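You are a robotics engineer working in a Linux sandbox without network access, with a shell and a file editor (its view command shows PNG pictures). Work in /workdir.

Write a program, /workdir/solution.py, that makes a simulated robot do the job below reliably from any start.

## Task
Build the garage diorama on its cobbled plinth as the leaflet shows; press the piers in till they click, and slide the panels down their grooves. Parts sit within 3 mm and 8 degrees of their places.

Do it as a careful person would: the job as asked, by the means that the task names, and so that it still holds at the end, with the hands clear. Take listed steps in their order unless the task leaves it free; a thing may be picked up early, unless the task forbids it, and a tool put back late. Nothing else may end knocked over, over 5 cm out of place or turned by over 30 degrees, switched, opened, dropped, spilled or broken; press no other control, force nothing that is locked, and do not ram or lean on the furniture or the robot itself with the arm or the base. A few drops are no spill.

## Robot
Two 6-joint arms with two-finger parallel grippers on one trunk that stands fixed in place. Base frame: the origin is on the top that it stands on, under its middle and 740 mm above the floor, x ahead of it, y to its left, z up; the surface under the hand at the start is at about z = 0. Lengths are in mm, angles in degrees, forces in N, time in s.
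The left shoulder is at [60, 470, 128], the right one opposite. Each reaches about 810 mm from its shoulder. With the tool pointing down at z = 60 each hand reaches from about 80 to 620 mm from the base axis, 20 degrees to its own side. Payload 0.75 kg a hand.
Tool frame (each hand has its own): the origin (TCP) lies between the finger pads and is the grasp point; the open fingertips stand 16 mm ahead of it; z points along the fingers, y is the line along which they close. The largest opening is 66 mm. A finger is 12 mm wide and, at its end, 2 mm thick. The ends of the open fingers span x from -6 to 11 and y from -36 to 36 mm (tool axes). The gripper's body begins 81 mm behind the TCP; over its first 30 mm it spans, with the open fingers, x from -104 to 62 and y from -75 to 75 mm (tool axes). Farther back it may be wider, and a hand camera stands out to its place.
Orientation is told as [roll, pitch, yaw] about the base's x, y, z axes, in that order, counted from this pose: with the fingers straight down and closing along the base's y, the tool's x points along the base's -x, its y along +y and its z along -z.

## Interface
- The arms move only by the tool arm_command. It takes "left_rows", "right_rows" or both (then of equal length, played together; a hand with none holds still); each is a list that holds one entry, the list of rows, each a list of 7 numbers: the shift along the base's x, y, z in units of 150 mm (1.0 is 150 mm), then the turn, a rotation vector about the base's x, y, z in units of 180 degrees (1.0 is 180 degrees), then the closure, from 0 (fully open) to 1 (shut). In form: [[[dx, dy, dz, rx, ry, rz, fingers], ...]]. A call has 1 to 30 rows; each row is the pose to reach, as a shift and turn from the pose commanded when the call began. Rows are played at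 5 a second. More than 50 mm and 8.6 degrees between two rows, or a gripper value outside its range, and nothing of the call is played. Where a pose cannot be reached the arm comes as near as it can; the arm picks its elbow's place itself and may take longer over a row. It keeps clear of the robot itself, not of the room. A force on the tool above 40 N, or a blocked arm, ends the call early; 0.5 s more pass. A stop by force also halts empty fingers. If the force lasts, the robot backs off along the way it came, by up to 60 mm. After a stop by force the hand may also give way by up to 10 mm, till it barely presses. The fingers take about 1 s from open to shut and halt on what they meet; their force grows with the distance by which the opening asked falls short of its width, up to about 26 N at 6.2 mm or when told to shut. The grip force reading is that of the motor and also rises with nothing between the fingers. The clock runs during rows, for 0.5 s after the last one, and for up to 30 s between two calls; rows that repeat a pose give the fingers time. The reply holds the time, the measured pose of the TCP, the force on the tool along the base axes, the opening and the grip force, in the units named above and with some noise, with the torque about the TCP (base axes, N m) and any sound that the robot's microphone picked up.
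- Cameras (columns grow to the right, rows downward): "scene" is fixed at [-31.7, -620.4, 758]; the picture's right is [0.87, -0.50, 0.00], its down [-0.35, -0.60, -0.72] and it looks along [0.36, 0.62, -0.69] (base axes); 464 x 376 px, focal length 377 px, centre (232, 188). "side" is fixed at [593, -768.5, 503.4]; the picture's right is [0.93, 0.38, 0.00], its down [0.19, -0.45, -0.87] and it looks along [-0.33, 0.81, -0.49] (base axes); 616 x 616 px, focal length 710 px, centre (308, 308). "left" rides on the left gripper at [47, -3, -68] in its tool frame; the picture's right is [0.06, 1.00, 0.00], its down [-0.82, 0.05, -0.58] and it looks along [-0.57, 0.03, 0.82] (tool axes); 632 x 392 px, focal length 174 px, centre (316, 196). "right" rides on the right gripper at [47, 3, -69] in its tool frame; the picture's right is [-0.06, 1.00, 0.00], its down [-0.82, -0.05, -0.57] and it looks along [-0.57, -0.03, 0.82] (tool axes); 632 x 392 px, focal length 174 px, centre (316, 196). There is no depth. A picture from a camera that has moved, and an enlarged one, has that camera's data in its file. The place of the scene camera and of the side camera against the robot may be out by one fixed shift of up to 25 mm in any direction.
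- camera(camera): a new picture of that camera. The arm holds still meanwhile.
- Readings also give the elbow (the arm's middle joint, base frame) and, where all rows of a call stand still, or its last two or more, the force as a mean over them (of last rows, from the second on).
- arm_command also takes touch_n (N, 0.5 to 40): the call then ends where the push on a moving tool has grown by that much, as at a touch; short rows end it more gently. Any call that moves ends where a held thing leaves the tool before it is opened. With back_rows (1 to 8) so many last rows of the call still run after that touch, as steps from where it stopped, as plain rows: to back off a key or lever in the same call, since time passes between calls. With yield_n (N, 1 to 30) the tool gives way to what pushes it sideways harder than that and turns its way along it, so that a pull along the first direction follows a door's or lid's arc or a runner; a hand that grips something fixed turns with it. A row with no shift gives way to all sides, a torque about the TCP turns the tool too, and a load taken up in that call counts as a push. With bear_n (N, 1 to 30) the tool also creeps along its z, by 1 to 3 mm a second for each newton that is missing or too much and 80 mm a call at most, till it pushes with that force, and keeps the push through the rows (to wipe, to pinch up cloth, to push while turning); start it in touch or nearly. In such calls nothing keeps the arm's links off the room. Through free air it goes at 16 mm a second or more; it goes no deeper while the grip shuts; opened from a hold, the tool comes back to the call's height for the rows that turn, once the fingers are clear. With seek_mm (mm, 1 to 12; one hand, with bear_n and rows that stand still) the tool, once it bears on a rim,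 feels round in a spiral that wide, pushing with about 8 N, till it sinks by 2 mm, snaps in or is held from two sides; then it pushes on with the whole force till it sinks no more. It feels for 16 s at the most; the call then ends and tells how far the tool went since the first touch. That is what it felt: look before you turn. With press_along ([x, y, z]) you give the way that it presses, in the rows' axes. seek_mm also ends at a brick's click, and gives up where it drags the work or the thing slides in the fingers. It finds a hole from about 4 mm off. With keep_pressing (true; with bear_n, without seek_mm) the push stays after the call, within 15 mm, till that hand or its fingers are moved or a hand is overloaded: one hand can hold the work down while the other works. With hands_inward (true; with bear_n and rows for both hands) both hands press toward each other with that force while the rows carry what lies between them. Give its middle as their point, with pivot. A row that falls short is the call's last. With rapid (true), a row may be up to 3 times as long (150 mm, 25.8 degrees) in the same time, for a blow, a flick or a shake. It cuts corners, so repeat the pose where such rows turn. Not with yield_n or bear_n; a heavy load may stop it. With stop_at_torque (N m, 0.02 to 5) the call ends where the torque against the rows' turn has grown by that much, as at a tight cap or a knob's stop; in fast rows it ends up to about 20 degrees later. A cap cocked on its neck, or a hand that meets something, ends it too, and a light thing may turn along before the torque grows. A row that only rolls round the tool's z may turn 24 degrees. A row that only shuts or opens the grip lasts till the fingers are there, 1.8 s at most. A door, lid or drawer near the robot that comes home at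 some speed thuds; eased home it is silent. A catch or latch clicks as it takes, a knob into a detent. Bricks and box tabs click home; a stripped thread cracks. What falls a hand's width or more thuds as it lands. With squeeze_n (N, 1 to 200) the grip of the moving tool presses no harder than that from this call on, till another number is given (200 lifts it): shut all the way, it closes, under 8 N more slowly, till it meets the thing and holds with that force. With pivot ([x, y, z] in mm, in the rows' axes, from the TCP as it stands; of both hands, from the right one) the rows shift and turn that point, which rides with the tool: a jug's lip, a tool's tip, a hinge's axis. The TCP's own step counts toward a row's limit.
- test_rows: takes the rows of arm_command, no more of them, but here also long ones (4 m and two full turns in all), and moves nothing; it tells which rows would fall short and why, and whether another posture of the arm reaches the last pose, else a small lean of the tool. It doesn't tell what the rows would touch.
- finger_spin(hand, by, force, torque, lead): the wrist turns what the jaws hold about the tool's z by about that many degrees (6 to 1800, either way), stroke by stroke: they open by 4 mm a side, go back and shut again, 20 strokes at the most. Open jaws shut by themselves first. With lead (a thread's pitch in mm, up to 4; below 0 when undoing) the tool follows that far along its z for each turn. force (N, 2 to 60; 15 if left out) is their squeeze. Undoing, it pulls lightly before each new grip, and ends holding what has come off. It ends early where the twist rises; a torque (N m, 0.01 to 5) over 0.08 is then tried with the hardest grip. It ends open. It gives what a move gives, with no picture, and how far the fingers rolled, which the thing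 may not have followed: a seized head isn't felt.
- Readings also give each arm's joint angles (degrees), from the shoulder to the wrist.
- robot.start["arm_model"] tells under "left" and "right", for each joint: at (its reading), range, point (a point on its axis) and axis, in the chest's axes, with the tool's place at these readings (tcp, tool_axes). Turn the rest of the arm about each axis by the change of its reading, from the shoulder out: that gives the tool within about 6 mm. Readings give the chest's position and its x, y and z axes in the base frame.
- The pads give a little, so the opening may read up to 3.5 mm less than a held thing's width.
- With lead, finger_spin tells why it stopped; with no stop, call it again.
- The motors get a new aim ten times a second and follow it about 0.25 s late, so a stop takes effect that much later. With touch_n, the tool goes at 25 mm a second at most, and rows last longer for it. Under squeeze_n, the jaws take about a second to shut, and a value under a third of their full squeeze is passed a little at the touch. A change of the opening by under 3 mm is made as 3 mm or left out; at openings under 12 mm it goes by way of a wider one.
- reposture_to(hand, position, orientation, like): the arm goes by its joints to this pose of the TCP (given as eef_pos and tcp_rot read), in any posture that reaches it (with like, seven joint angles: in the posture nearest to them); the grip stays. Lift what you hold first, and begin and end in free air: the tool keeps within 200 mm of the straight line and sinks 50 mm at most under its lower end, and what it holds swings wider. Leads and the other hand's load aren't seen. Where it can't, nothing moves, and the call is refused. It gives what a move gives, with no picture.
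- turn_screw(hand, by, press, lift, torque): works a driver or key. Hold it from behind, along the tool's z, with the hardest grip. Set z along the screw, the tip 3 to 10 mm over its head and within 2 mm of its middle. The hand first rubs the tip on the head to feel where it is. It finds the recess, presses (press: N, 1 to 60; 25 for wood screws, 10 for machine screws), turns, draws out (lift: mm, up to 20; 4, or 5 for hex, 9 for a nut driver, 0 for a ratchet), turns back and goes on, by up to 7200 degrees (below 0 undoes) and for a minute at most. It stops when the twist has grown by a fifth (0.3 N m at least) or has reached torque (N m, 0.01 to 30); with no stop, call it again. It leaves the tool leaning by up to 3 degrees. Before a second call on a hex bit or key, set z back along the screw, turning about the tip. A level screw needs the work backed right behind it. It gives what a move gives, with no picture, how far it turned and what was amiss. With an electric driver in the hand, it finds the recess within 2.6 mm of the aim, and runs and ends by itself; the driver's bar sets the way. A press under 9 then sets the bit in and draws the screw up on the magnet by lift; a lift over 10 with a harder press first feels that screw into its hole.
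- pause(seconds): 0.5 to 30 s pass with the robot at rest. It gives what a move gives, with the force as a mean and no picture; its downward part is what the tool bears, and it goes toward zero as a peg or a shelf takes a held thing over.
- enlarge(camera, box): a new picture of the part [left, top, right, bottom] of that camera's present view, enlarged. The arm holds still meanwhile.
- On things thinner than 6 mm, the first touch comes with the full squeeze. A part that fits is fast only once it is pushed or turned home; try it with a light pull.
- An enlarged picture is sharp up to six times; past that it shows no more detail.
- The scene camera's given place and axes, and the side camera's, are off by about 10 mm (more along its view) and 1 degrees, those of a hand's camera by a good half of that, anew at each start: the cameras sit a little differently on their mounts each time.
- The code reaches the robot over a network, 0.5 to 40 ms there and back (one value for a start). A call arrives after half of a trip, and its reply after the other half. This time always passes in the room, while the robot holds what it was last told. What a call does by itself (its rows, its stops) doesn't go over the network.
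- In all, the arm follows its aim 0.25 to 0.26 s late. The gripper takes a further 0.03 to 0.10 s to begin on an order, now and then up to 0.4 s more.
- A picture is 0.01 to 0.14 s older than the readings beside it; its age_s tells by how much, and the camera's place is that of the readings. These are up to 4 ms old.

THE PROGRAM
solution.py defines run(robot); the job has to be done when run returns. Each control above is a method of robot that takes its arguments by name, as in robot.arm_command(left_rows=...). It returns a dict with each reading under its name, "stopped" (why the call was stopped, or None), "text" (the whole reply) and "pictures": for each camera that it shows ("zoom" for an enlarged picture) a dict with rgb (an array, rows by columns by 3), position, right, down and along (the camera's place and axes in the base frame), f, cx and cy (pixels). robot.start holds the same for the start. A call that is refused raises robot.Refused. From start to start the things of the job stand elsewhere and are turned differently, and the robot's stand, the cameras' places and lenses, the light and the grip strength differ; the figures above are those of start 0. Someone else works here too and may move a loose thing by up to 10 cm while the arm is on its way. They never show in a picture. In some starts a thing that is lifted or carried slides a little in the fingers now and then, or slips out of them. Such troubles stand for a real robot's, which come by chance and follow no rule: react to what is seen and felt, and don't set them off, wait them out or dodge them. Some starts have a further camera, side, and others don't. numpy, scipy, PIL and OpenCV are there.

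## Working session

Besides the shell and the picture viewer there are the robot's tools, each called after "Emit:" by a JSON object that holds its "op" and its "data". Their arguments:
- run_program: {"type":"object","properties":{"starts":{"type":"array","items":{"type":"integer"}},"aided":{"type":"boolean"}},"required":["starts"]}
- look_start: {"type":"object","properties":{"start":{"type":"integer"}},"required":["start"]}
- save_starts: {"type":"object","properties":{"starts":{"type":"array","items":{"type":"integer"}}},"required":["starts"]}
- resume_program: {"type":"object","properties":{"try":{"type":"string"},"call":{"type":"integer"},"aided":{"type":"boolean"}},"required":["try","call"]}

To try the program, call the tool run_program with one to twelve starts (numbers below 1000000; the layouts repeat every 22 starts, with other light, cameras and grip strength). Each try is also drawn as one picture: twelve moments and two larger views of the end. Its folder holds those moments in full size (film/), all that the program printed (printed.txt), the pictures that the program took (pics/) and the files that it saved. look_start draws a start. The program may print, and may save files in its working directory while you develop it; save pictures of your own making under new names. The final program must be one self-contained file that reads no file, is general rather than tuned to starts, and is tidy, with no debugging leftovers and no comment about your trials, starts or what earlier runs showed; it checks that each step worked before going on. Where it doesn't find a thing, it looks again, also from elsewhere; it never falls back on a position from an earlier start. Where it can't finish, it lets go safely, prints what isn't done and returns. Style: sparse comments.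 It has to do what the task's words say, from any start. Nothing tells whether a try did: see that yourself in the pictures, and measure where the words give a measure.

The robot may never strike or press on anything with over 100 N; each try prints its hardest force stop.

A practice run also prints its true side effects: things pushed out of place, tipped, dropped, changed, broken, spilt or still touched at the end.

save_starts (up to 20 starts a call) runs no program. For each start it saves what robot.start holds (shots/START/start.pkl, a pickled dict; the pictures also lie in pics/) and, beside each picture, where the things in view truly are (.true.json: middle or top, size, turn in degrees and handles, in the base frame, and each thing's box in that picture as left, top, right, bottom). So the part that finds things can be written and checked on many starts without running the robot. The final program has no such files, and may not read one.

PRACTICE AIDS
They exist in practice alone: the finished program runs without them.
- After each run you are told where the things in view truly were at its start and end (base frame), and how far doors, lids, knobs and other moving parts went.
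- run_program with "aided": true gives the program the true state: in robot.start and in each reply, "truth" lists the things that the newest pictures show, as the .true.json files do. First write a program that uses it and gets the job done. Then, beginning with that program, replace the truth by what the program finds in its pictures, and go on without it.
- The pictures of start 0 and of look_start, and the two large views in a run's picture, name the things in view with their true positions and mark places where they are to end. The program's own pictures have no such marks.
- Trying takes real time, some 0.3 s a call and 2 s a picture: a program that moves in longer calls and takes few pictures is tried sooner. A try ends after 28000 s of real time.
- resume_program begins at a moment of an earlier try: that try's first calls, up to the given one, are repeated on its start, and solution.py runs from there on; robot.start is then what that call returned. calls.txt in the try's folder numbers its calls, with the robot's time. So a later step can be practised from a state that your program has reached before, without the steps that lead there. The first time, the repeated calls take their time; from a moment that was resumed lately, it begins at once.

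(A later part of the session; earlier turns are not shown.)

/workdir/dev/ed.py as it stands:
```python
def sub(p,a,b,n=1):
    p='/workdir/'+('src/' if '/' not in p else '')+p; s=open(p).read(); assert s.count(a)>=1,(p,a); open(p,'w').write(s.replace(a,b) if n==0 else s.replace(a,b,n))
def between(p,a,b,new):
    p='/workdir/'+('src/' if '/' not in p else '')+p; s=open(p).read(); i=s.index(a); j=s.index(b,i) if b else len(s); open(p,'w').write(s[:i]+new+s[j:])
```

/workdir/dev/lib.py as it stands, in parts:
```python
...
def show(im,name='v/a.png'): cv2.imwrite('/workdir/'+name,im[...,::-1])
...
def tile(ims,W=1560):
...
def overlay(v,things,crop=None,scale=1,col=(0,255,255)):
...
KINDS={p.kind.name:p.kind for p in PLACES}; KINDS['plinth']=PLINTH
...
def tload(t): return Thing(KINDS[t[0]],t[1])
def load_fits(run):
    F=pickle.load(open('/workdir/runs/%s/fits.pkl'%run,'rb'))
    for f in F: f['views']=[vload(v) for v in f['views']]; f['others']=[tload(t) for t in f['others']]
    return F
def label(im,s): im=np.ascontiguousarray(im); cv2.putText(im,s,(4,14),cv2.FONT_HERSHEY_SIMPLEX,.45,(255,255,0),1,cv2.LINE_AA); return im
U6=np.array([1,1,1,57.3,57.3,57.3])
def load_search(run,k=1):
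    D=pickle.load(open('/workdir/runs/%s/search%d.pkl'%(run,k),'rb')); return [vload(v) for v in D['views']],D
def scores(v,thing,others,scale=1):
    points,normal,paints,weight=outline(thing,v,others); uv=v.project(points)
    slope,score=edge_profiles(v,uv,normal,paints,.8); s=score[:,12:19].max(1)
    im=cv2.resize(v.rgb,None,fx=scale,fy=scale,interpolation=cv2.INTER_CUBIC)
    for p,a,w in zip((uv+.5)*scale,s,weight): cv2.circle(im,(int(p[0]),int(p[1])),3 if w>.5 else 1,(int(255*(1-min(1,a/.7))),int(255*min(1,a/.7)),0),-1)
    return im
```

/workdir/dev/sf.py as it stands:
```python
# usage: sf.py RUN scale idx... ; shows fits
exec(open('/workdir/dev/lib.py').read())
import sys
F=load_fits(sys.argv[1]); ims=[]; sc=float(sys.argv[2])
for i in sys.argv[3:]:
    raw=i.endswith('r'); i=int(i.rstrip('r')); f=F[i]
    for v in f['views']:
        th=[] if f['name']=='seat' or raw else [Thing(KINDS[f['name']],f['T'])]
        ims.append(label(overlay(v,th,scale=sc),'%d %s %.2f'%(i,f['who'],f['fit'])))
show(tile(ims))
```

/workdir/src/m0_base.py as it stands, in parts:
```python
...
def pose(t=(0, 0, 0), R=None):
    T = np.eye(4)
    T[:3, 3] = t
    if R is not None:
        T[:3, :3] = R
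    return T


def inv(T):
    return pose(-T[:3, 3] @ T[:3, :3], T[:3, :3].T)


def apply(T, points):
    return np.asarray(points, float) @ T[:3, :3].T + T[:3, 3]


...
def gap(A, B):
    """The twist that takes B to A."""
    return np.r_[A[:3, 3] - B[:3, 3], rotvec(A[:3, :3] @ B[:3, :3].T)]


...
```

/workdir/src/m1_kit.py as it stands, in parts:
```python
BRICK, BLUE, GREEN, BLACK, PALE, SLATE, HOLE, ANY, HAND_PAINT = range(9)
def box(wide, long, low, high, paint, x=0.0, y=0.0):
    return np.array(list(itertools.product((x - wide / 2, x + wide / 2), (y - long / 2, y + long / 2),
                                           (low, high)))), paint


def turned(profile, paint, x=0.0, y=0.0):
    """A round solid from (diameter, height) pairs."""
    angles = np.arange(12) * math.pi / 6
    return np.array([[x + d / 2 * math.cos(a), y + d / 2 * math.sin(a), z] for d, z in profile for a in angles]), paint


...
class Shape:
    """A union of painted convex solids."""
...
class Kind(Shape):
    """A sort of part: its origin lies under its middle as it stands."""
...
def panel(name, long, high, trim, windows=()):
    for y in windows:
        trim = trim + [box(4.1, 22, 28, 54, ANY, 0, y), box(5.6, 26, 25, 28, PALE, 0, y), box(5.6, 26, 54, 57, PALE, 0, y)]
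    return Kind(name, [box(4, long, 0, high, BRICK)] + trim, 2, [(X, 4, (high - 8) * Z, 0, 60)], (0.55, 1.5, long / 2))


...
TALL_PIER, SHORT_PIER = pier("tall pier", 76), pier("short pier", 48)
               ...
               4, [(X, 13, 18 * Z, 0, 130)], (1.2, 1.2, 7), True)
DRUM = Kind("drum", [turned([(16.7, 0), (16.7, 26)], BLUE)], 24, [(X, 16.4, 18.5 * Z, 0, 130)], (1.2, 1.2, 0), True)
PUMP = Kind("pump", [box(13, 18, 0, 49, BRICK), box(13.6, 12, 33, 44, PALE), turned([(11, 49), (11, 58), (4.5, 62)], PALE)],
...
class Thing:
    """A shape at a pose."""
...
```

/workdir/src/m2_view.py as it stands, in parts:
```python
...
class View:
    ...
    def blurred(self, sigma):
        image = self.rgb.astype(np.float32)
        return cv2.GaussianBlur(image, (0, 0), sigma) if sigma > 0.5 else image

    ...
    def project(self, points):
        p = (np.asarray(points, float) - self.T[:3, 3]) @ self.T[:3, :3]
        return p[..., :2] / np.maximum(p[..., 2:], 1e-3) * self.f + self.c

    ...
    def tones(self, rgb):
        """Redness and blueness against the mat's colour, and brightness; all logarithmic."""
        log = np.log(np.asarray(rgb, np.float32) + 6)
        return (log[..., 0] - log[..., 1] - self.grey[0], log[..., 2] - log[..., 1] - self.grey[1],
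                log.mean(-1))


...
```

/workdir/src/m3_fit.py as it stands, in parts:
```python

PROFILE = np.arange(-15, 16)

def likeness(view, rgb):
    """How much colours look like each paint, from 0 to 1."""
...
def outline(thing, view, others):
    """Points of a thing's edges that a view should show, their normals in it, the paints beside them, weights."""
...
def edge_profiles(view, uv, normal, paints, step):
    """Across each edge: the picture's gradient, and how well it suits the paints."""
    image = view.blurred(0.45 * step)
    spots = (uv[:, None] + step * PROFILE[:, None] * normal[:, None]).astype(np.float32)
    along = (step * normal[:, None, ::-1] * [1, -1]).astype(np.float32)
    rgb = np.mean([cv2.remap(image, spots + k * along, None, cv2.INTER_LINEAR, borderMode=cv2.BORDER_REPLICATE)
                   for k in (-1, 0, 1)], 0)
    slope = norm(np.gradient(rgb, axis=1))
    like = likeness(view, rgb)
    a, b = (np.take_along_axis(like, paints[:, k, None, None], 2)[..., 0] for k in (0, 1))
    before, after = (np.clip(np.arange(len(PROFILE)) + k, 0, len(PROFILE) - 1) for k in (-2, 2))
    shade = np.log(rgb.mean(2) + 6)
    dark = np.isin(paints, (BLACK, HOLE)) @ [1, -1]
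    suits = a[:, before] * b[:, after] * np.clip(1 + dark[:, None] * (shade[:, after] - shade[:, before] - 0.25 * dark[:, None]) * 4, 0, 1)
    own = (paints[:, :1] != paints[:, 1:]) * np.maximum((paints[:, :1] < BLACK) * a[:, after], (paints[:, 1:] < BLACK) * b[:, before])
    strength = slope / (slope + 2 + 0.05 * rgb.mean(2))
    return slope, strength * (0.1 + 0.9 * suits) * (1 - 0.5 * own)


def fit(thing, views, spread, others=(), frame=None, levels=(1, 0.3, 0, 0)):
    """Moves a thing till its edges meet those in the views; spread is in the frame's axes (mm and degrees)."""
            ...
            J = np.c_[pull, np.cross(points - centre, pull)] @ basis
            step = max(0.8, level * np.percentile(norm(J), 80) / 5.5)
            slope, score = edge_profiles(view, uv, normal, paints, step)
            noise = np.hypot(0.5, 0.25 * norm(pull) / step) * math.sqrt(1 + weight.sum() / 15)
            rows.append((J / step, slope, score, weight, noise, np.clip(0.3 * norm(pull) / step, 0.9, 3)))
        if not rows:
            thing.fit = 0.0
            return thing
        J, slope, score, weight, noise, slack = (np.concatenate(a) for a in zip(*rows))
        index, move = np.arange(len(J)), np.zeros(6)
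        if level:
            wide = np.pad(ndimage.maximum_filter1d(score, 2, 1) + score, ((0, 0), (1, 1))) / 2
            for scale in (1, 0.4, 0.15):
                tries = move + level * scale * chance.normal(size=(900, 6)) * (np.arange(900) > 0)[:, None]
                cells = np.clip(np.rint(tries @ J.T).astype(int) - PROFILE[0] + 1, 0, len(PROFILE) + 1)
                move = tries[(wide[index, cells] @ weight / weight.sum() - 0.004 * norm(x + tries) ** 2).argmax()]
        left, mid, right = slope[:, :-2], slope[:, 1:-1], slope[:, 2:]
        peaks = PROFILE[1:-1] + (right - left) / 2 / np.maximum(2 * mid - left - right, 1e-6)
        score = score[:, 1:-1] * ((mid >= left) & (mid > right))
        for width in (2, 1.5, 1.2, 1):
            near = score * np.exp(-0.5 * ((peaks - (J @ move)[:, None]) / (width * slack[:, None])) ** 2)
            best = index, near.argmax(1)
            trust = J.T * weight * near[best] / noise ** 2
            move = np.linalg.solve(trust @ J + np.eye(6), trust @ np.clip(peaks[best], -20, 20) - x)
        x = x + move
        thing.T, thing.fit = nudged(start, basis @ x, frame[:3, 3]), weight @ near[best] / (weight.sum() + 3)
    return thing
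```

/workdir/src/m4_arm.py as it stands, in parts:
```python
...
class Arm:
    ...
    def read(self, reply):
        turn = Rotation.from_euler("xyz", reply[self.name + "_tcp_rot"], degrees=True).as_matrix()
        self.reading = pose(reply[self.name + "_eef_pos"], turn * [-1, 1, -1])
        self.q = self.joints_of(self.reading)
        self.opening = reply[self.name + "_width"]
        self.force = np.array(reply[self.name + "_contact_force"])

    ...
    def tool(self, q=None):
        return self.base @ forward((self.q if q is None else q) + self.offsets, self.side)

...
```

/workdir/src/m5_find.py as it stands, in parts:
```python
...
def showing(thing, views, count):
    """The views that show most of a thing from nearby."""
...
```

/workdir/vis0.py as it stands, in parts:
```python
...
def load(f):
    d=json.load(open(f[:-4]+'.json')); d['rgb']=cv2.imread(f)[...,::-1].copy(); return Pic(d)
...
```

```bash
cd /workdir && awk '/step 7/{f=1} f' runs/023_start1/trace.txt | cut -c1-140 | head -75; grep -c REFUSED runs/023*/trace.txt
```

```text
 281  410.2 ==== step 7 door panel
 281  410.2 MOVE door panel left cost 0.4 [ 46. 355.  40.] lean 10 az 90 -> [30. 55. 29.] lean 10 az -90 goal 
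 284  418.2    fit#67 approach 0.54 [ 0.77 -1.25 -0.11 -0.04  0.03 -0.04]
 285  419.6         settle True 0 [ 0.52  0.67 -0.27  0.04  0.04  0.34] q3 112
 288  422.2    fit#68 measure 0.47 [-0.55 -0.11 -0.07 -0.02 -0.25  0.12]
 288  422.2    fit#69 measure 0.48 [-1.19 -0.08  0.21 -0.01 -0.32  0.11]
 288  422.2    fit#70 measure 0.48 [-0.05 -0.02  0.03 -0.   -0.06  0.05]
 288  422.2    took w 2.8 [-0.96 -0.11 -0.5  -0.02 -0.2   0.12]
 291  430.4    fit#71 measure 0.59 [ 0.9  -0.05  0.17  0.03  0.71  0.01]
 293  430.4    fit#72 track 0.66 [-0.14 -0.01  0.1  -0.01 -0.04  0.11]
 296  433.4         settle True 2 [-0.18  0.3   0.02 -0.39 -0.05 -0.04] q3 65
 298  435.3    touch False aim [0. 0. 0.] off [ 1.59 -1.24  0.27  0.23 -0.09  0.01] Fz 6 calls 4
 300  436.2    fit#73 measure 0.63 [0.4  0.03 0.02 0.03 0.42 0.06]
 301  437.0         settle True 1 [ 0.22  0.44 -0.11 -0.12 -0.08  0.03] q3 66
 303  438.9    touch False aim [-0.04  0.02 -0.03] off [ 0.44 -1.   -0.8   0.16  0.03 -0.11] Fz 2 calls 3
 305  440.0    fit#74 measure 0.69 [ 0.12 -0.11 -0.03  0.01  0.12 -0.06]
 306  440.8         settle True 1 [ 0.19 -0.54 -0.22 -0.14 -0.   -0.07] q3 66
 308  442.7    touch False aim [-0.27 -0.05  0.03] off [ 0.16  0.31 -0.87  0.17 -0.14  0.06] Fz 2 calls 3
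 310  443.8    fit#75 measure 0.68 [-0.18 -0.01 -0.11  0.02 -0.07  0.1 ]
 311  444.6         settle True 1 [-0.28 -0.08  0.14 -0.17 -0.    0.06] q3 66
 313  446.4    touch False aim [-0.35  0.28 -0.03] off [ 0.35  0.46 -0.83  0.11 -0.14 -0.04] Fz 2 calls 3
 315  447.6    fit#76 measure 0.66 [ 0.13 -0.05 -0.01  0.01  0.03 -0.08]
 323  453.5         settle True 8 [-0.3   0.98  0.19  0.2   0.06 -0.01] q3 66
 325  455.3    touch False aim [-0.35  0.28 -0.03] off [ 0.93 -1.12 -1.11 -0.36 -0.11  0.01] Fz 6 calls 10
 327  456.4    fit#77 measure 0.69 [-0.04 -0.11 -0.03 -0.   -0.03 -0.01]
 329  456.4    fit#78 track 0.66 [ 0.25  0.22 -0.11 -0.   -0.04  0.03]
 334  460.5         settle True 5 [-0.14 -0.22  0.82  0.13  0.05  0.02] q3 67
 336  462.4    touch False aim [-0.35  0.28 -0.03] off [ 0.11  0.4  -0.83 -0.2  -0.1   0.1 ] Fz 3 calls 7
 338  463.5    fit#79 measure 0.63 [-0.07  0.09 -0.04  0.01 -0.   -0.07]
 347  470.1         settle True 9 [ 0.17  0.22 -0.5   0.02 -0.27  0.04] q3 66
 349  471.9    touch False aim [-0.39 -0.02 -0.07] off [-0.36 -0.28 -0.7   0.12  0.32 -0.18] Fz 2 calls 11
 351  473.0    fit#80 measure 0.65 [-0.21  0.01 -0.07  0.03 -0.11  0.03]
 352  473.8         settle True 1 [ 0.19 -0.45 -0.3   0.03 -0.38  0.17] q3 66
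 353  474.6    touch True aim [-0.56 -0.25  0.2 ] off [-1.05  1.95 -3.85  0.5   0.62  0.23] Fz -5 calls 2
 354  474.6    fit#81 measure 0.64 [-0.11 -0.03 -0.05 -0.   -0.07  0.07]
 355  475.9    !!  heard: pop
 356  477.3    !!  heard: snap
 357  478.6    !!  heard: pop
 361  483.4    slide False [-0.65  1.63  1.96  0.15 -0.05  0.3 ] F [ 2.9 -2.8  6. ] heard True
 363  486.8    fit#82 measure 0.64 [ 0.44  0.33 -0.01  0.05  0.28  0.1 ]
 371  492.6         settle True 8 [-0.26  0.76 -0.31  0.14  0.   -0.04] q3 66
 373  494.7    touch False aim [-0.35  0.    0.08] off [ 1.21 -1.43 -0.58 -0.    0.05  0.06] Fz 3 calls 10
 375  495.8    fit#83 measure 0.66 [-0.06 -0.43 -0.   -0.02 -0.05 -0.17]
 378  498.1         settle True 3 [ 0.28 -0.14 -0.24 -0.01 -0.11 -0.  ] q3 66
 380  499.9    touch False aim [-0.35  0.    0.08] off [-0.52 -0.64 -0.67  0.05  0.16  0.11] Fz 6 calls 5
 382  501.0    fit#84 measure 0.66 [ 0.13 -0.21 -0.06 -0.01  0.12  0.01]
 384  501.0    fit#85 track 0.67 [-0.4   0.74 -0.1   0.01 -0.04  0.01]
 388  504.3         settle True 4 [ 0.1  -0.22  0.86 -0.23 -0.39 -0.08] q3 66
 390  506.2    touch False aim [-0.09  0.56  0.12] off [ 0.37  0.41 -0.9   0.17  0.54  0.12] Fz 2 calls 6
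 392  507.3    fit#86 measure 0.67 [-0.37  0.31 -0.21  0.04 -0.19  0.1 ]
 402  514.6         settle True 10 [ 0.19 -0.15 -0.23  0.07 -0.11 -0.06] q3 67
 404  516.5    touch False aim [-0.83 -0.02 -0.03] off [-0.32 -0.25 -0.87 -0.14  0.06  0.08] Fz 2 calls 12
 406  517.6    fit#87 measure 0.68 [-0.22 -0.13 -0.05 -0.   -0.1  -0.11]
 407  518.4         settle True 1 [ 0.02 -0.29  0.88 -0.24 -0.51 -0.18] q3 66
 410  521.4    touch False aim [-1.17 -0.18  0.01] off [-0.01  0.07 -0.88  0.39  0.67  0.03] Fz 5 calls 4
 412  522.5    fit#88 measure 0.69 [-0.16  0.01 -0.11  0.03 -0.17  0.19]
 415  524.8         settle True 3 [ 0.18  0.32 -0.36  0.05  0.19 -0.01] q3 67
 417  526.6    touch False aim [-1.17 -0.18  0.01] off [-0.96 -0.55 -0.96 -0.01 -0.14  0.04] Fz 5 calls 5
 419  527.8    fit#89 measure 0.66 [-0.24 -0.04 -0.07  0.01 -0.08 -0.1 ]
 420  528.6         settle True 1 [ 0.19 -0.12  0.34 -0.07 -0.04 -0.05] q3 67
 422  530.4    touch False aim [-1.52 -0.29  0.03] off [-0.52 -1.03 -0.66  0.12  0.1  -0.07] Fz 2 calls 3
 424  531.5    fit#90 measure 0.70 [ 0.21 -0.19  0.01 -0.02  0.14  0.05]
 426  531.5    fit#91 track 0.67 [ 0.14 -0.32 -0.14  0.01 -0.03 -0.03]
 430  534.9         settle True 4 [ 0.03  0.09 -1.12 -0.01 -0.01  0.06] q3 66
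 432  536.7    touch False aim [-1.52 -0.29  0.03] off [-0.63 -0.62 -0.85  0.15 -0.13 -0.06] Fz 6 calls 6
 434  537.8    fit#92 measure 0.66 [-0.03  0.25 -0.04  0.03 -0.12 -0.  ]
 442  543.8         settle True 8 [-0.36 -0.7  -1.21  0.01  0.15  0.02] q3 66
 444  545.6    touch False aim [-1.52 -0.29  0.03] off [-1.13  0.2  -1.33  0.13  0.2  -0.02] Fz 3 calls 10
 446  546.7    fit#93 measure 0.69 [-0.29  0.1  -0.14  0.02 -0.26 -0.  ]
 453  551.8         settle True 7 [ 0.11  0.63 -0.16  0.24  0.09  0.01] q3 66
 455  553.7    touch False aim [ 0.28  0.12 -0.89] off [ 0.88 -0.96 -1.11 -0.1  -0.14 -0.94] Fz 4 calls 9
 457  554.8    fit#94 measure 0.61 [-0.31 -0.49 -0.05 -0.05 -0.22 -0.17]
 457  554.8    fit#95 measure 0.65 [-0.56 -0.49  0.08 -0.05 -0.42 -0.16]
 457  554.8    fit#96 measure 0.67 [ 0.02 -0.07 -0.05  0.   -0.    0.05]
 460  557.1         settle True 3 [-0.02  0.55  0.09  0.21  0.    0.08] q3 66
runs/023_start0/trace.txt:0
runs/023_start1/trace.txt:0
runs/023_start3/trace.txt:0
```

```bash
cd /workdir
grep -h "heard:\|==== step\|slide" runs/023_start0/trace.txt | awk '/step 9/{exit} 1' | cut -c1-120; echo; grep -h "heard:\|==== step\|slide" runs/023_start1/trace.txt | awk '/step 6/{f=1} /step 7/{exit} f' | cut -c1-120; echo; grep -v "settle\|fit#" runs/023_start3/trace.txt | cut -c1-140 | grep "short\|TROUBLE"; python3 dev/sf.py 023_start0 0.8 153 153r 156 157r 141 139r
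```

```text
  95  176.6 ==== step 0 tall pier
 127  240.8    !!  heard: snap
 127  240.8    slide True [ 0.19  0.35 -0.23  0.22  0.25 -0.47] F [-9.8  8.6  6.8] heard True
 131  243.8 ==== step 1 tall pier
 150  263.6    !!  heard: snap
 150  263.6    slide True [-0.18 -0.73  0.68 -0.2   0.04  0.19] F [-4.7  6.2  8.8] heard True
 154  266.6 ==== step 2 tall pier
 172  285.4    !!  heard: snap
 172  285.4    slide True [-0.5   0.32  0.28  0.28  0.34  0.06] F [-7.6 11.1  5.8] heard True
 176  288.4 ==== step 3 tall pier
 194  307.1    !!  heard: snap
 194  307.1    slide True [ 0.08  0.07 -0.11  0.06 -0.05 -0.01] F [-5.3  7.3  5.9] heard True
 198  310.1 ==== step 4 short pier
 227  349.4    !!  heard: snap
 227  349.4    slide True [-0.31 -0.45 -0.12 -0.05  0.22 -0.04] F [ 0.9 -1.6 13.9] heard True
 231  352.4 ==== step 5 short pier
 250  376.6    !!  heard: snap
 250  376.6    slide True [-0.33 -0.66  0.17 -0.13 -0.08 -0.28] F [2.4 3.6 8.9] heard True
 254  379.6 ==== step 6 long window panel
 275  411.2    !!  heard: pop
 276  412.5    !!  heard: snap
 277  413.9    !!  heard: pop
 279  416.5    slide True [ 0.02 -0.57  0.11 -0.08  0.29  0.36] F [0.5 0.  6.6] heard True
 280  417.2    !!  heard: pop
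 281  418.2    !!  heard: snap
 283  419.5 ==== step 7 door panel
 299  444.0    !!  heard: pop
 301  445.4    !!  heard: snap
 302  446.8    !!  heard: pop
 303  448.1    !!  heard: snap
 306  452.1    slide True [ 0.68 -0.37  0.74  0.04 -0.06  0.33] F [ 2.1 -1.3 10.4] heard True
 310  455.1 ==== step 8 short window panel
 328  476.1    !!  heard: pop
 330  478.8    slide True [-0.1   0.16  1.29  0.08  0.34  0.5 ] F [ 0.6 -1.6  3. ] heard True

 255  378.2 ==== step 6 long window panel
 273  402.2    !!  heard: pop
 274  403.5    !!  heard: snap
 276  406.2    !!  heard: pop
 277  407.3    !!  heard: snap
 277  407.3    slide True [-0.06 -1.8  -0.05 -0.23 -0.12 -0.16] F [ 7.3 -4.9  2. ] heard True

 130  262.7       short pier [-286.6 -328.6    8. ] up [ 0.26  0.97 -0.  ] yaw 180 fit 0.65
 130  262.7       short window panel [120.1 228.6  38.6] up [ 0. -0.  1.] yaw 0 fit 0.36
 130  262.7       short window panel [ 45.3 228.5  39. ] up [-0. -0.  1.] yaw -0 fit 0.31
 130  262.7       short pier [-99.9 177.1  12.9] up [0.96 0.29 0.  ] yaw -53 fit 0.57
 236  378.9 ==== step 4 short pier
 236  378.9 MOVE short pier right cost 4.0 [-287. -329.    8.] lean 25 az 75 -> [109. -79.  21.] lean 65 az 90 goal 
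 259  409.7 ==== step 5 short pier
 259  409.7    TROUBLE in choose no short pier is within reach
```

View /workdir/v/a.png

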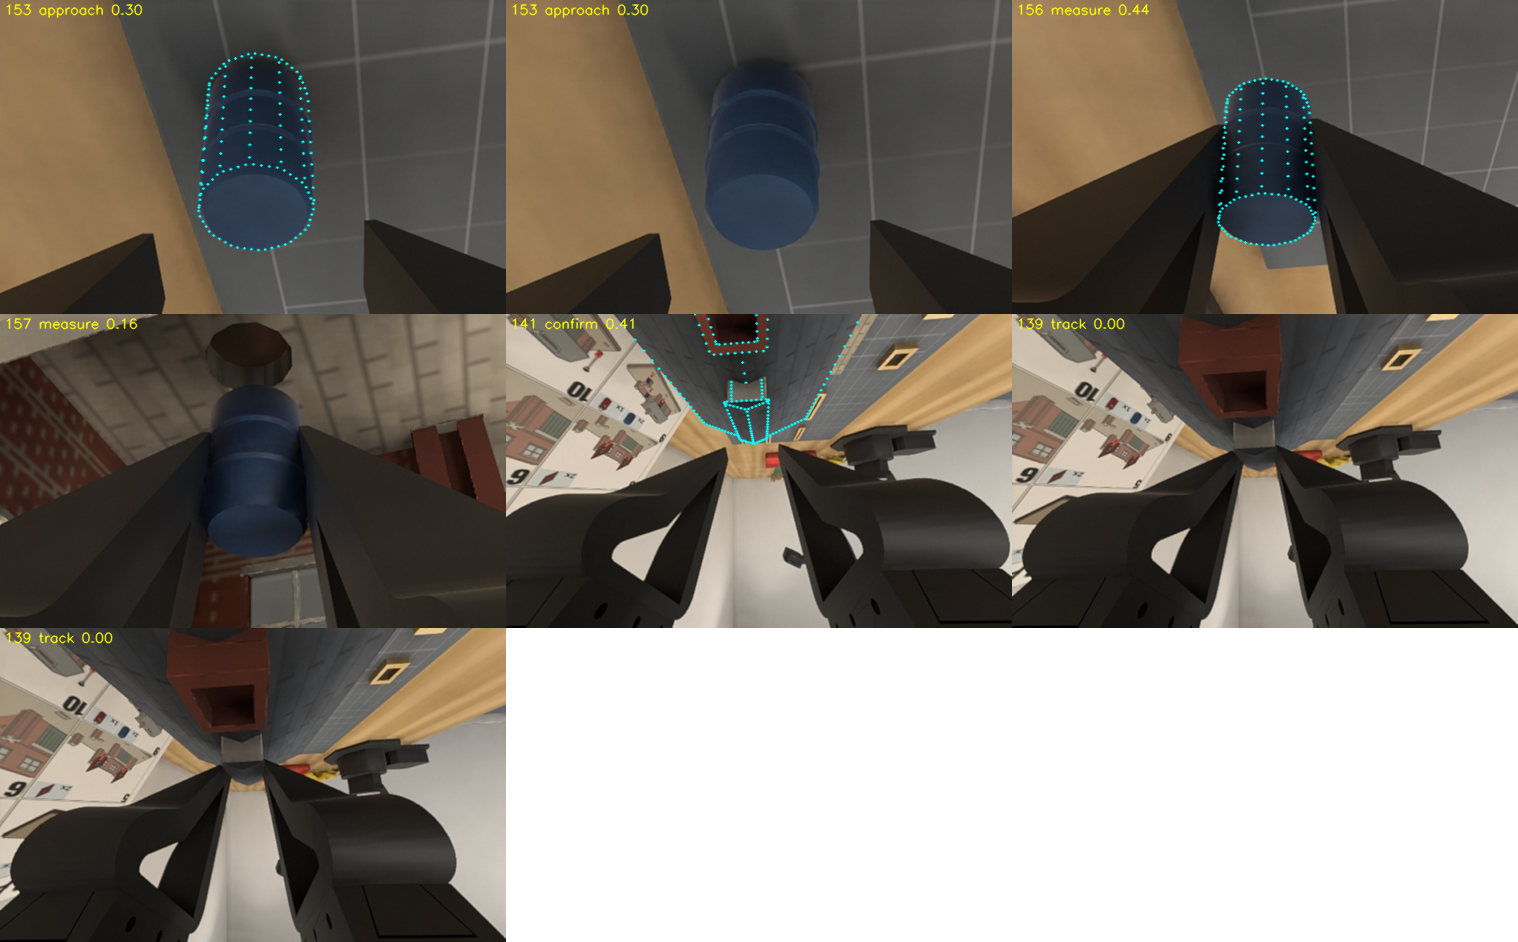

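```bash
cd /workdir && cat > /tmp/a.py <<'E'
exec(open('/workdir/dev/lib.py').read())
F=load_fits('023_start0'); ims=[]
for i in (153,156,157):
    f=F[i]; v=f['views'][0]; t=Thing(DRUM,f['T']); ims.append(scores(v,t,f['others'],0.8))
    p=v.project(apply(t.T,[[0,0,26],[0,0,13],[0,0,3]])).astype(int); c=v.blurred(2)[p[:,1],p[:,0]]; print(c,np.array(v.tones(c)).T,v.level,likeness(v,c)[:,BLUE])
views,D=load_search('023_start3')
S=pickle.load(open('/workdir/runs/023_start3/states.pkl','rb'))[5]
t=[tload(x) for x in S['loose'] if x[0]=='short pier'][0]; print(t.T)
for v in showing(t,views,3): ims.append(overlay(v,[t],crop=Thing(Shape([box(80,80,-30,60,0)]),t.T),scale=400))
show(tile(ims))
E
python3 /tmp/a.py
```

```text
[[47.89 60.09 77.98]
 [27.71 41.37 58.56]
 [24.58 36.71 52.11]] [[-0.21  0.26  4.2 ]
 [-0.35  0.33  3.85]
 [-0.34  0.33  3.75]] 4.787491742782046 [1. 1. 1.]
[[47.08 57.09 72.11]
 [28.98 38.69 51.71]
 [27.49 38.76 53.01]] [[-0.18  0.23  4.16]
 [-0.25  0.28  3.8 ]
 [-0.3   0.3   3.8 ]] 4.846808319938465 [1. 1. 1.]
[[29.48 36.18 47.78]
 [37.16 50.64 71.2 ]
 [24.24 32.95 46.4 ]] [[-0.18  0.26  3.77]
 [-0.28  0.33  4.05]
 [-0.26  0.32  3.68]] 4.557379522151743 [1. 1. 1.]
[[   0.     -0.29    0.96 -122.86]
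 [  -0.      0.96    0.29  170.08]
 [  -1.     -0.      0.     12.89]
 [   0.      0.      0.      1.  ]]
```

View /workdir/v/a.png

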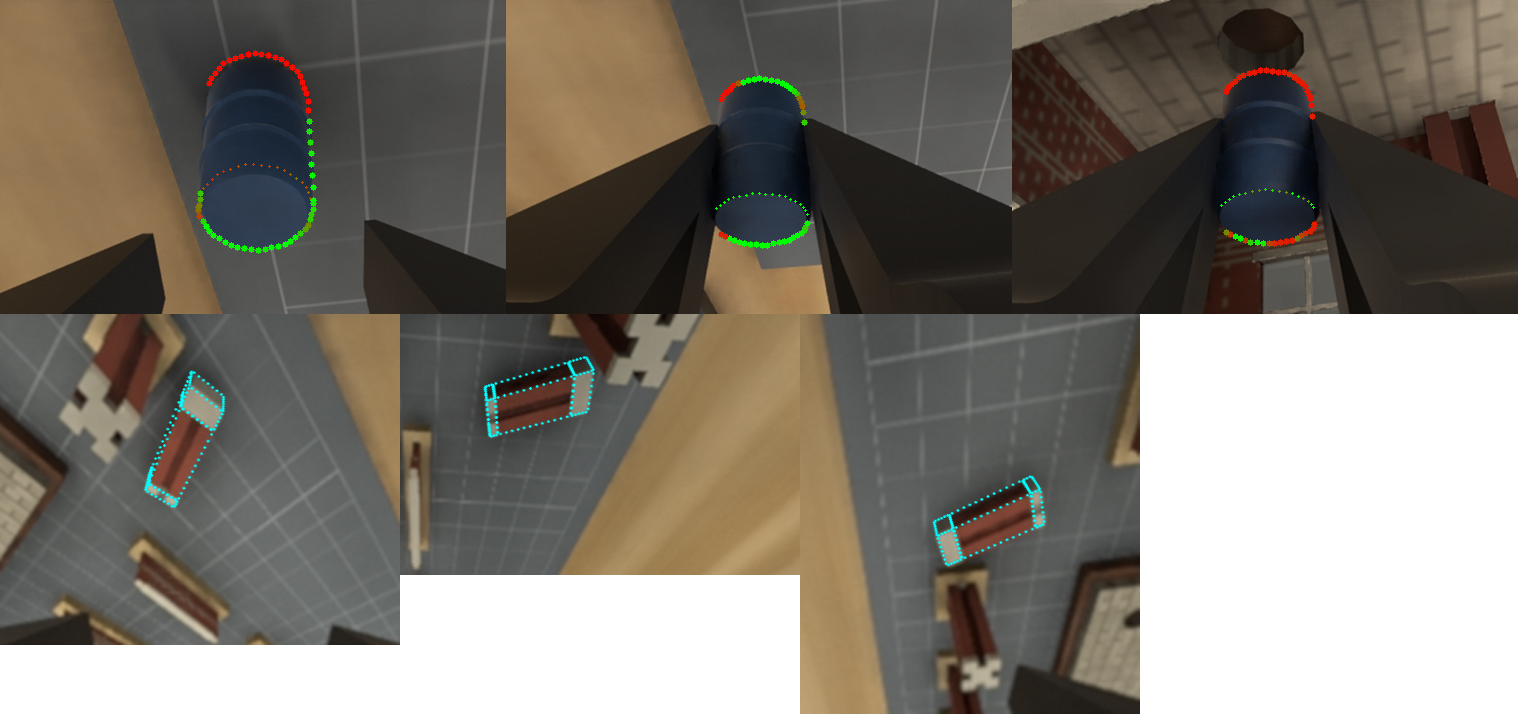

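```bash
cd /workdir && cat > /tmp/a.py <<'E'
exec(open('/workdir/dev/lib.py').read())
F=load_fits('023_start0'); ims=[]
for i in (153,157):
    f=F[i]; v=f['views'][0]; t=Thing(DRUM,f['T']); v.rgb=np.clip(v.rgb*2.2,0,255).astype(np.uint8); ims.append(overlay(v,[],crop=t,scale=420))
for i in (84,85,87):
    f=F[i]; v=f['views'][0]; ims.append(label(overlay(v,[Thing(KINDS[f['name']],f['T'])],scale=.8),str(i)))
F=load_fits('023_start1')
for i in (73,):
    f=F[i]; v=f['views'][0]; ims.append(label(overlay(v,[Thing(KINDS[f['name']],f['T'])],scale=1),str(i)))
show(tile(ims))
E
python3 /tmp/a.py
```

```text
(no output)
```

View /workdir/v/a.png

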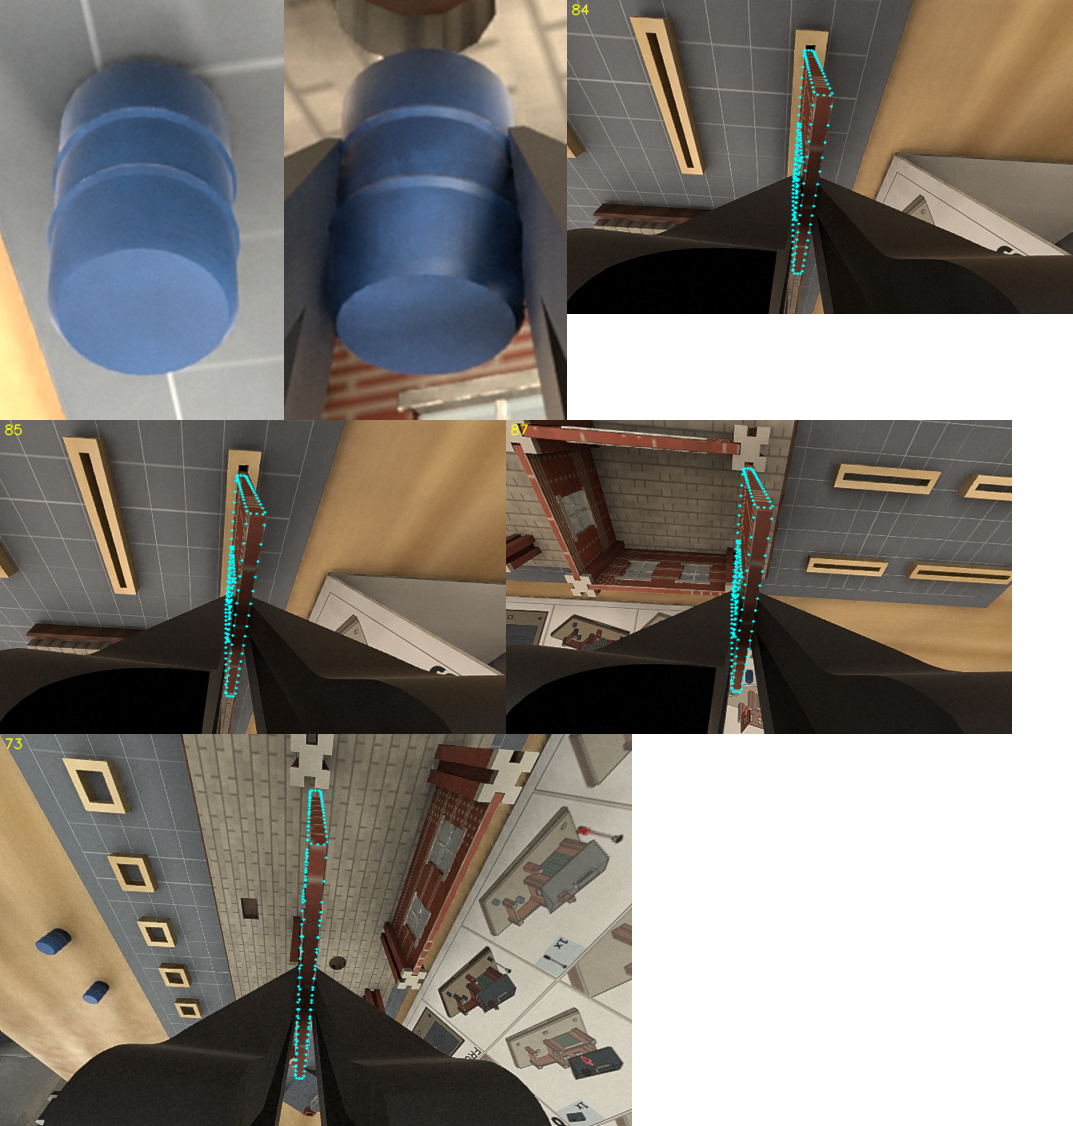

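```bash
cd /workdir && cat > /tmp/a.py <<'E'
exec(open('/workdir/dev/lib.py').read())
ims=[]
for run,idx in (('023_start1',(71,73,76,84,90)),('023_start0',(87,91,124))):
  F=load_fits(run)
  for i in idx:
    f=F[i]; v=f['views'][0]; t=Thing(KINDS[f['name']],f['T']); tool=v.hand.T
    C=apply(t.T,t.shape.solids[0][0]); C=C[C[:,2]<C[:,2].min()+8]; c=C[(C@tool[:3,0]).argmax()]
    piers=[o for o in f['others'] if o.shape in (TALL_PIER,SHORT_PIER)]
    ims.append(label(overlay(v,[t]+piers,crop=Thing(Shape([box(24,24,-9,0,0)]),pose(c+4*tool[:3,0])),scale=380),'%d f%.0f'%(i,v.f)))
show(tile(ims))
E
python3 /tmp/a.py
```

```text
(no output)
```

View /workdir/v/a.png

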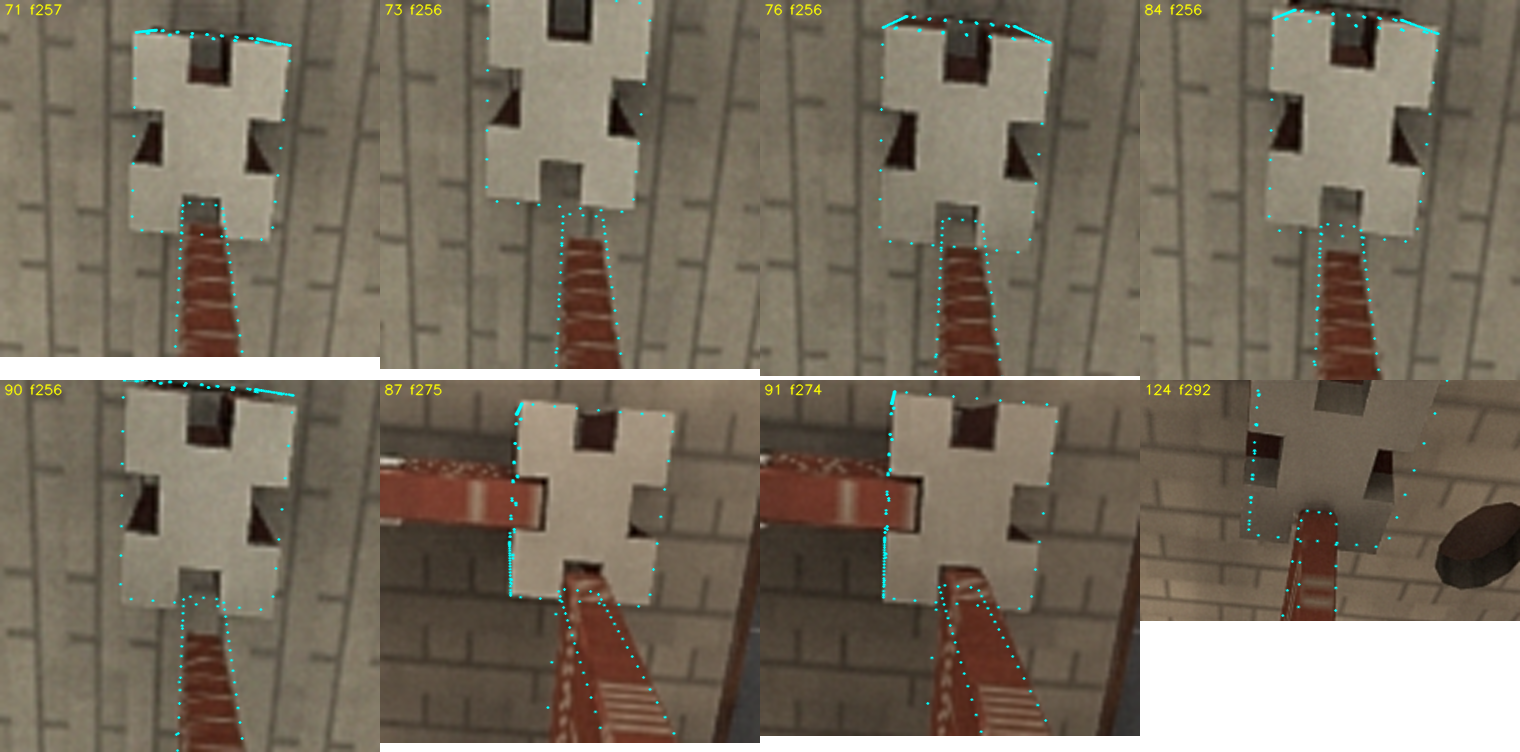

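```bash
cd /workdir && python3 - <<'E'
exec(open('/workdir/dev/ed.py').read())
sub('m1_kit.py','''    return Kind(name, [box(4, long, 0, high, BRICK)] + trim, 2, [(X, 4, (high - 8) * Z, 0, 60)], (0.55, 1.5, long / 2))''',
'''    body = np.r_[box(3.5, long - 2, 0, 1, BRICK)[0], box(4, long, 1.2, high, BRICK)[0]], BRICK
    return Kind(name, [body] + trim, 2, [(X, 4, (high - 8) * Z, 0, 60)], (0.55, 0.9, long / 2))''')
sub('m1_kit.py','turned([(16.7, 0), (16.7, 26)], BLUE)','turned([(15, 0), (16.6, 1.5), (16.6, 24.5), (15, 26)], BLUE)')
sub('m3_fit.py','''    own = (paints[:, :1] != paints[:, 1:]) * np.maximum((paints[:, :1] < BLACK) * a[:, after], (paints[:, 1:] < BLACK) * b[:, before])
''','''    beyond, within = (ndimage.uniform_filter1d(m, 5, 1, origin=k)[:, cells] for m, k, cells in ((a, -2, after), (b, 2, before)))
    own = (paints[:, :1] != paints[:, 1:]) * np.maximum((paints[:, :1] < BLACK) * beyond, (paints[:, 1:] < BLACK) * within)
''')
sub('m3_fit.py','(1 - 0.5 * own)','(1 - 0.7 * own)')
sub('m3_fit.py','''        J, slope, score, weight, noise, slack = (np.concatenate(a) for a in zip(*rows))
''','''        J, slope, score, share, noise, slack = (np.concatenate(a) for a in zip(*rows))
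        # The few edges that alone fix a direction count for more.
        lever = np.einsum("ni,ij,nj->n", J, np.linalg.inv((J.T * share) @ J + 8 * np.eye(6)), J) ** LEV
        weight = share * lever / np.average(lever, weights=share)
''')
sub('m3_fit.py','weight @ near[best] / (weight.sum() + 3)','share @ near[best] / (share.sum() + 3)')
sub('m3_fit.py','PROFILE =','LEV = 0.8\nPROFILE =')
E
cat > /tmp/a.py <<'E'
exec(open('/workdir/dev/lib.py').read())
import sys
ims=[]
for run,idx in (('023_start1',(68,71,73,76,84,90)),('023_start0',(84,87,91,96,101,124))):
  F=load_fits(run)
  for i in idx:
    f=F[i]; v=f['views'][0]; t=Thing(KINDS[f['name']],f['T0']); tool=v.hand.T
    for sp in ([1.2,.35,.7,.3,1.5,.7],): fit(t,[v],sp,f['others'],f['frame'])
    print(i,'%.2f'%t.fit,gap(inv(tool)@t.T,inv(tool)@f['T0'])*U6,(inv(tool)@t.T)[:3,3])
    C=apply(t.T,t.shape.solids[0][0]); C=C[C[:,2]<C[:,2].min()+8]; c=C[(C@tool[:3,0]).argmax()]
    ims.append(label(overlay(v,[t],crop=Thing(Shape([box(18,18,-4,4,0)]),pose(c)),scale=250),'%d f%.0f'%(i,v.f)))
show(tile(ims))
E
python3 /tmp/a.py
```

```text
68 0.52 [-0.93  0.01 -0.25 -0.05  0.7   0.15] [11.61  0.12 66.95]
71 0.60 [ 1.1   0.04 -0.13 -0.    1.82  0.07] [13.16 -0.03 67.13]
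73 0.59 [ 0.47  0.08 -0.22  0.03  1.29  0.11] [13.07 -0.09 67.  ]
76 0.59 [ 0.16 -0.03  0.04  0.02 -0.01 -0.09] [12.98 -0.13 67.07]
84 0.57 [ 0.22 -0.21  0.19 -0.01 -0.88 -0.03] [12.73 -0.18 67.1 ]
90 0.64 [ 0.21 -0.18  0.02 -0.01  0.18  0.04] [12.32 -0.2  66.22]
84 0.35 [-2.05 -0.02  0.17 -0.   -1.58  0.03] [10.69  0.15 66.18]
87 0.46 [ 0.15  0.19 -0.21  0.03  0.49  0.42] [10.76 -0.07 66.09]
91 0.52 [ 1.27  0.13 -0.23 -0.04  1.33  0.1 ] [12.39 -0.14 65.72]
96 0.48 [ 0.12  0.06  0.    0.01 -0.19  0.1 ] [ 4.1   0.15 35.54]
101 0.55 [-0.99 -0.01  0.25 -0.03 -0.92  0.03] [14.76  0.4  32.01]
124 0.44 [ 0.07  0.06 -0.22 -0.    0.43  0.1 ] [18.77  0.56 32.3 ]
```

View /workdir/v/a.png

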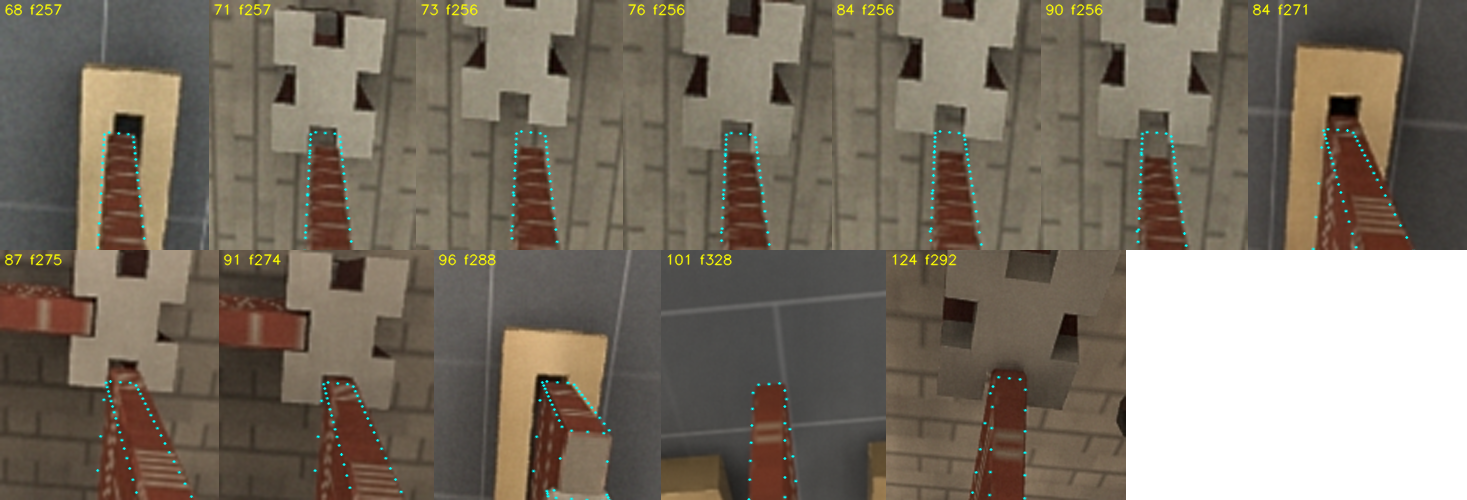

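```bash
cd /workdir && cat > /tmp/a.py <<'E'
exec(open('/workdir/dev/lib.py').read())
ims=[]
for run,i in (('023_start1',73),('023_start0',87)):
    f=load_fits(run)[i]; v=f['views'][0]; t=Thing(KINDS[f['name']],f['T0']); tool=v.hand.T
    points,normal,paints,weight=outline(t,v,f['others']); uv=v.project(points); L=apply(inv(t.T),points)
    slope,score=edge_profiles(v,uv,normal,paints,.8)
    print(len(points),weight.sum())
    for k in np.flatnonzero(np.abs(normal[:,1])>.7): print(L[k].round(1),paints[k],weight[k],normal[k].round(1),''.join('%d'%min(9,s*10) for s in score[k]))
    ims.append(scores(v,t,f['others'],1.2))
show(tile(ims))
E
python3 /tmp/a.py
```

```text
47 39.999999999999986
[  1.3 -50.   68. ] [5 0] 1.0 [ 0. -1.] 0000000000000015650000000000000
[ -0. -50.  68.] [5 0] 1.0 [ 0. -1.] 0000000000000035730000000000000
[ -1.3 -50.   68. ] [5 0] 1.0 [ 0. -1.] 0000000000000015640000000000000
[-1.3 50.  68. ] [0 0] 0.3 [-0.1  1. ] 4663553652133232241553235532334
[ 0. 50. 68.] [0 0] 0.3 [-0.1  1. ] 3688687433443225212311234664232
[ 1.3 50.  68. ] [0 0] 0.3 [-0.1  1. ] 2566687331341344433132224554211
41 29.099999999999998
[-1.3 35.  68. ] [0 0] 0.3 [-0.1  1. ] 4326564453455321222210000000000
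[-0. 35. 68.] [0 0] 0.3 [-0.1  1. ] 5438666442110012563577321111202
[ 1.3 35.  68. ] [0 0] 0.3 [-0.1  1. ] 0002133443202312453466420211303
[-2.1 13.  25. ] [4 0] 1.0 [ 0.1 -1. ] 0000000000000267533100000000000
[-2.1 13.  28. ] [4 4] 0.3 [-0.1  1. ] 0000000000258162313242405422131
[-2.1 13.  54. ] [4 0] 1.0 [ 0.1 -1. ] 0000000000000000000110011223332
[-2.1 13.  57. ] [4 4] 0.3 [-0.1  1. ] 1016672423312322345532331322011
```

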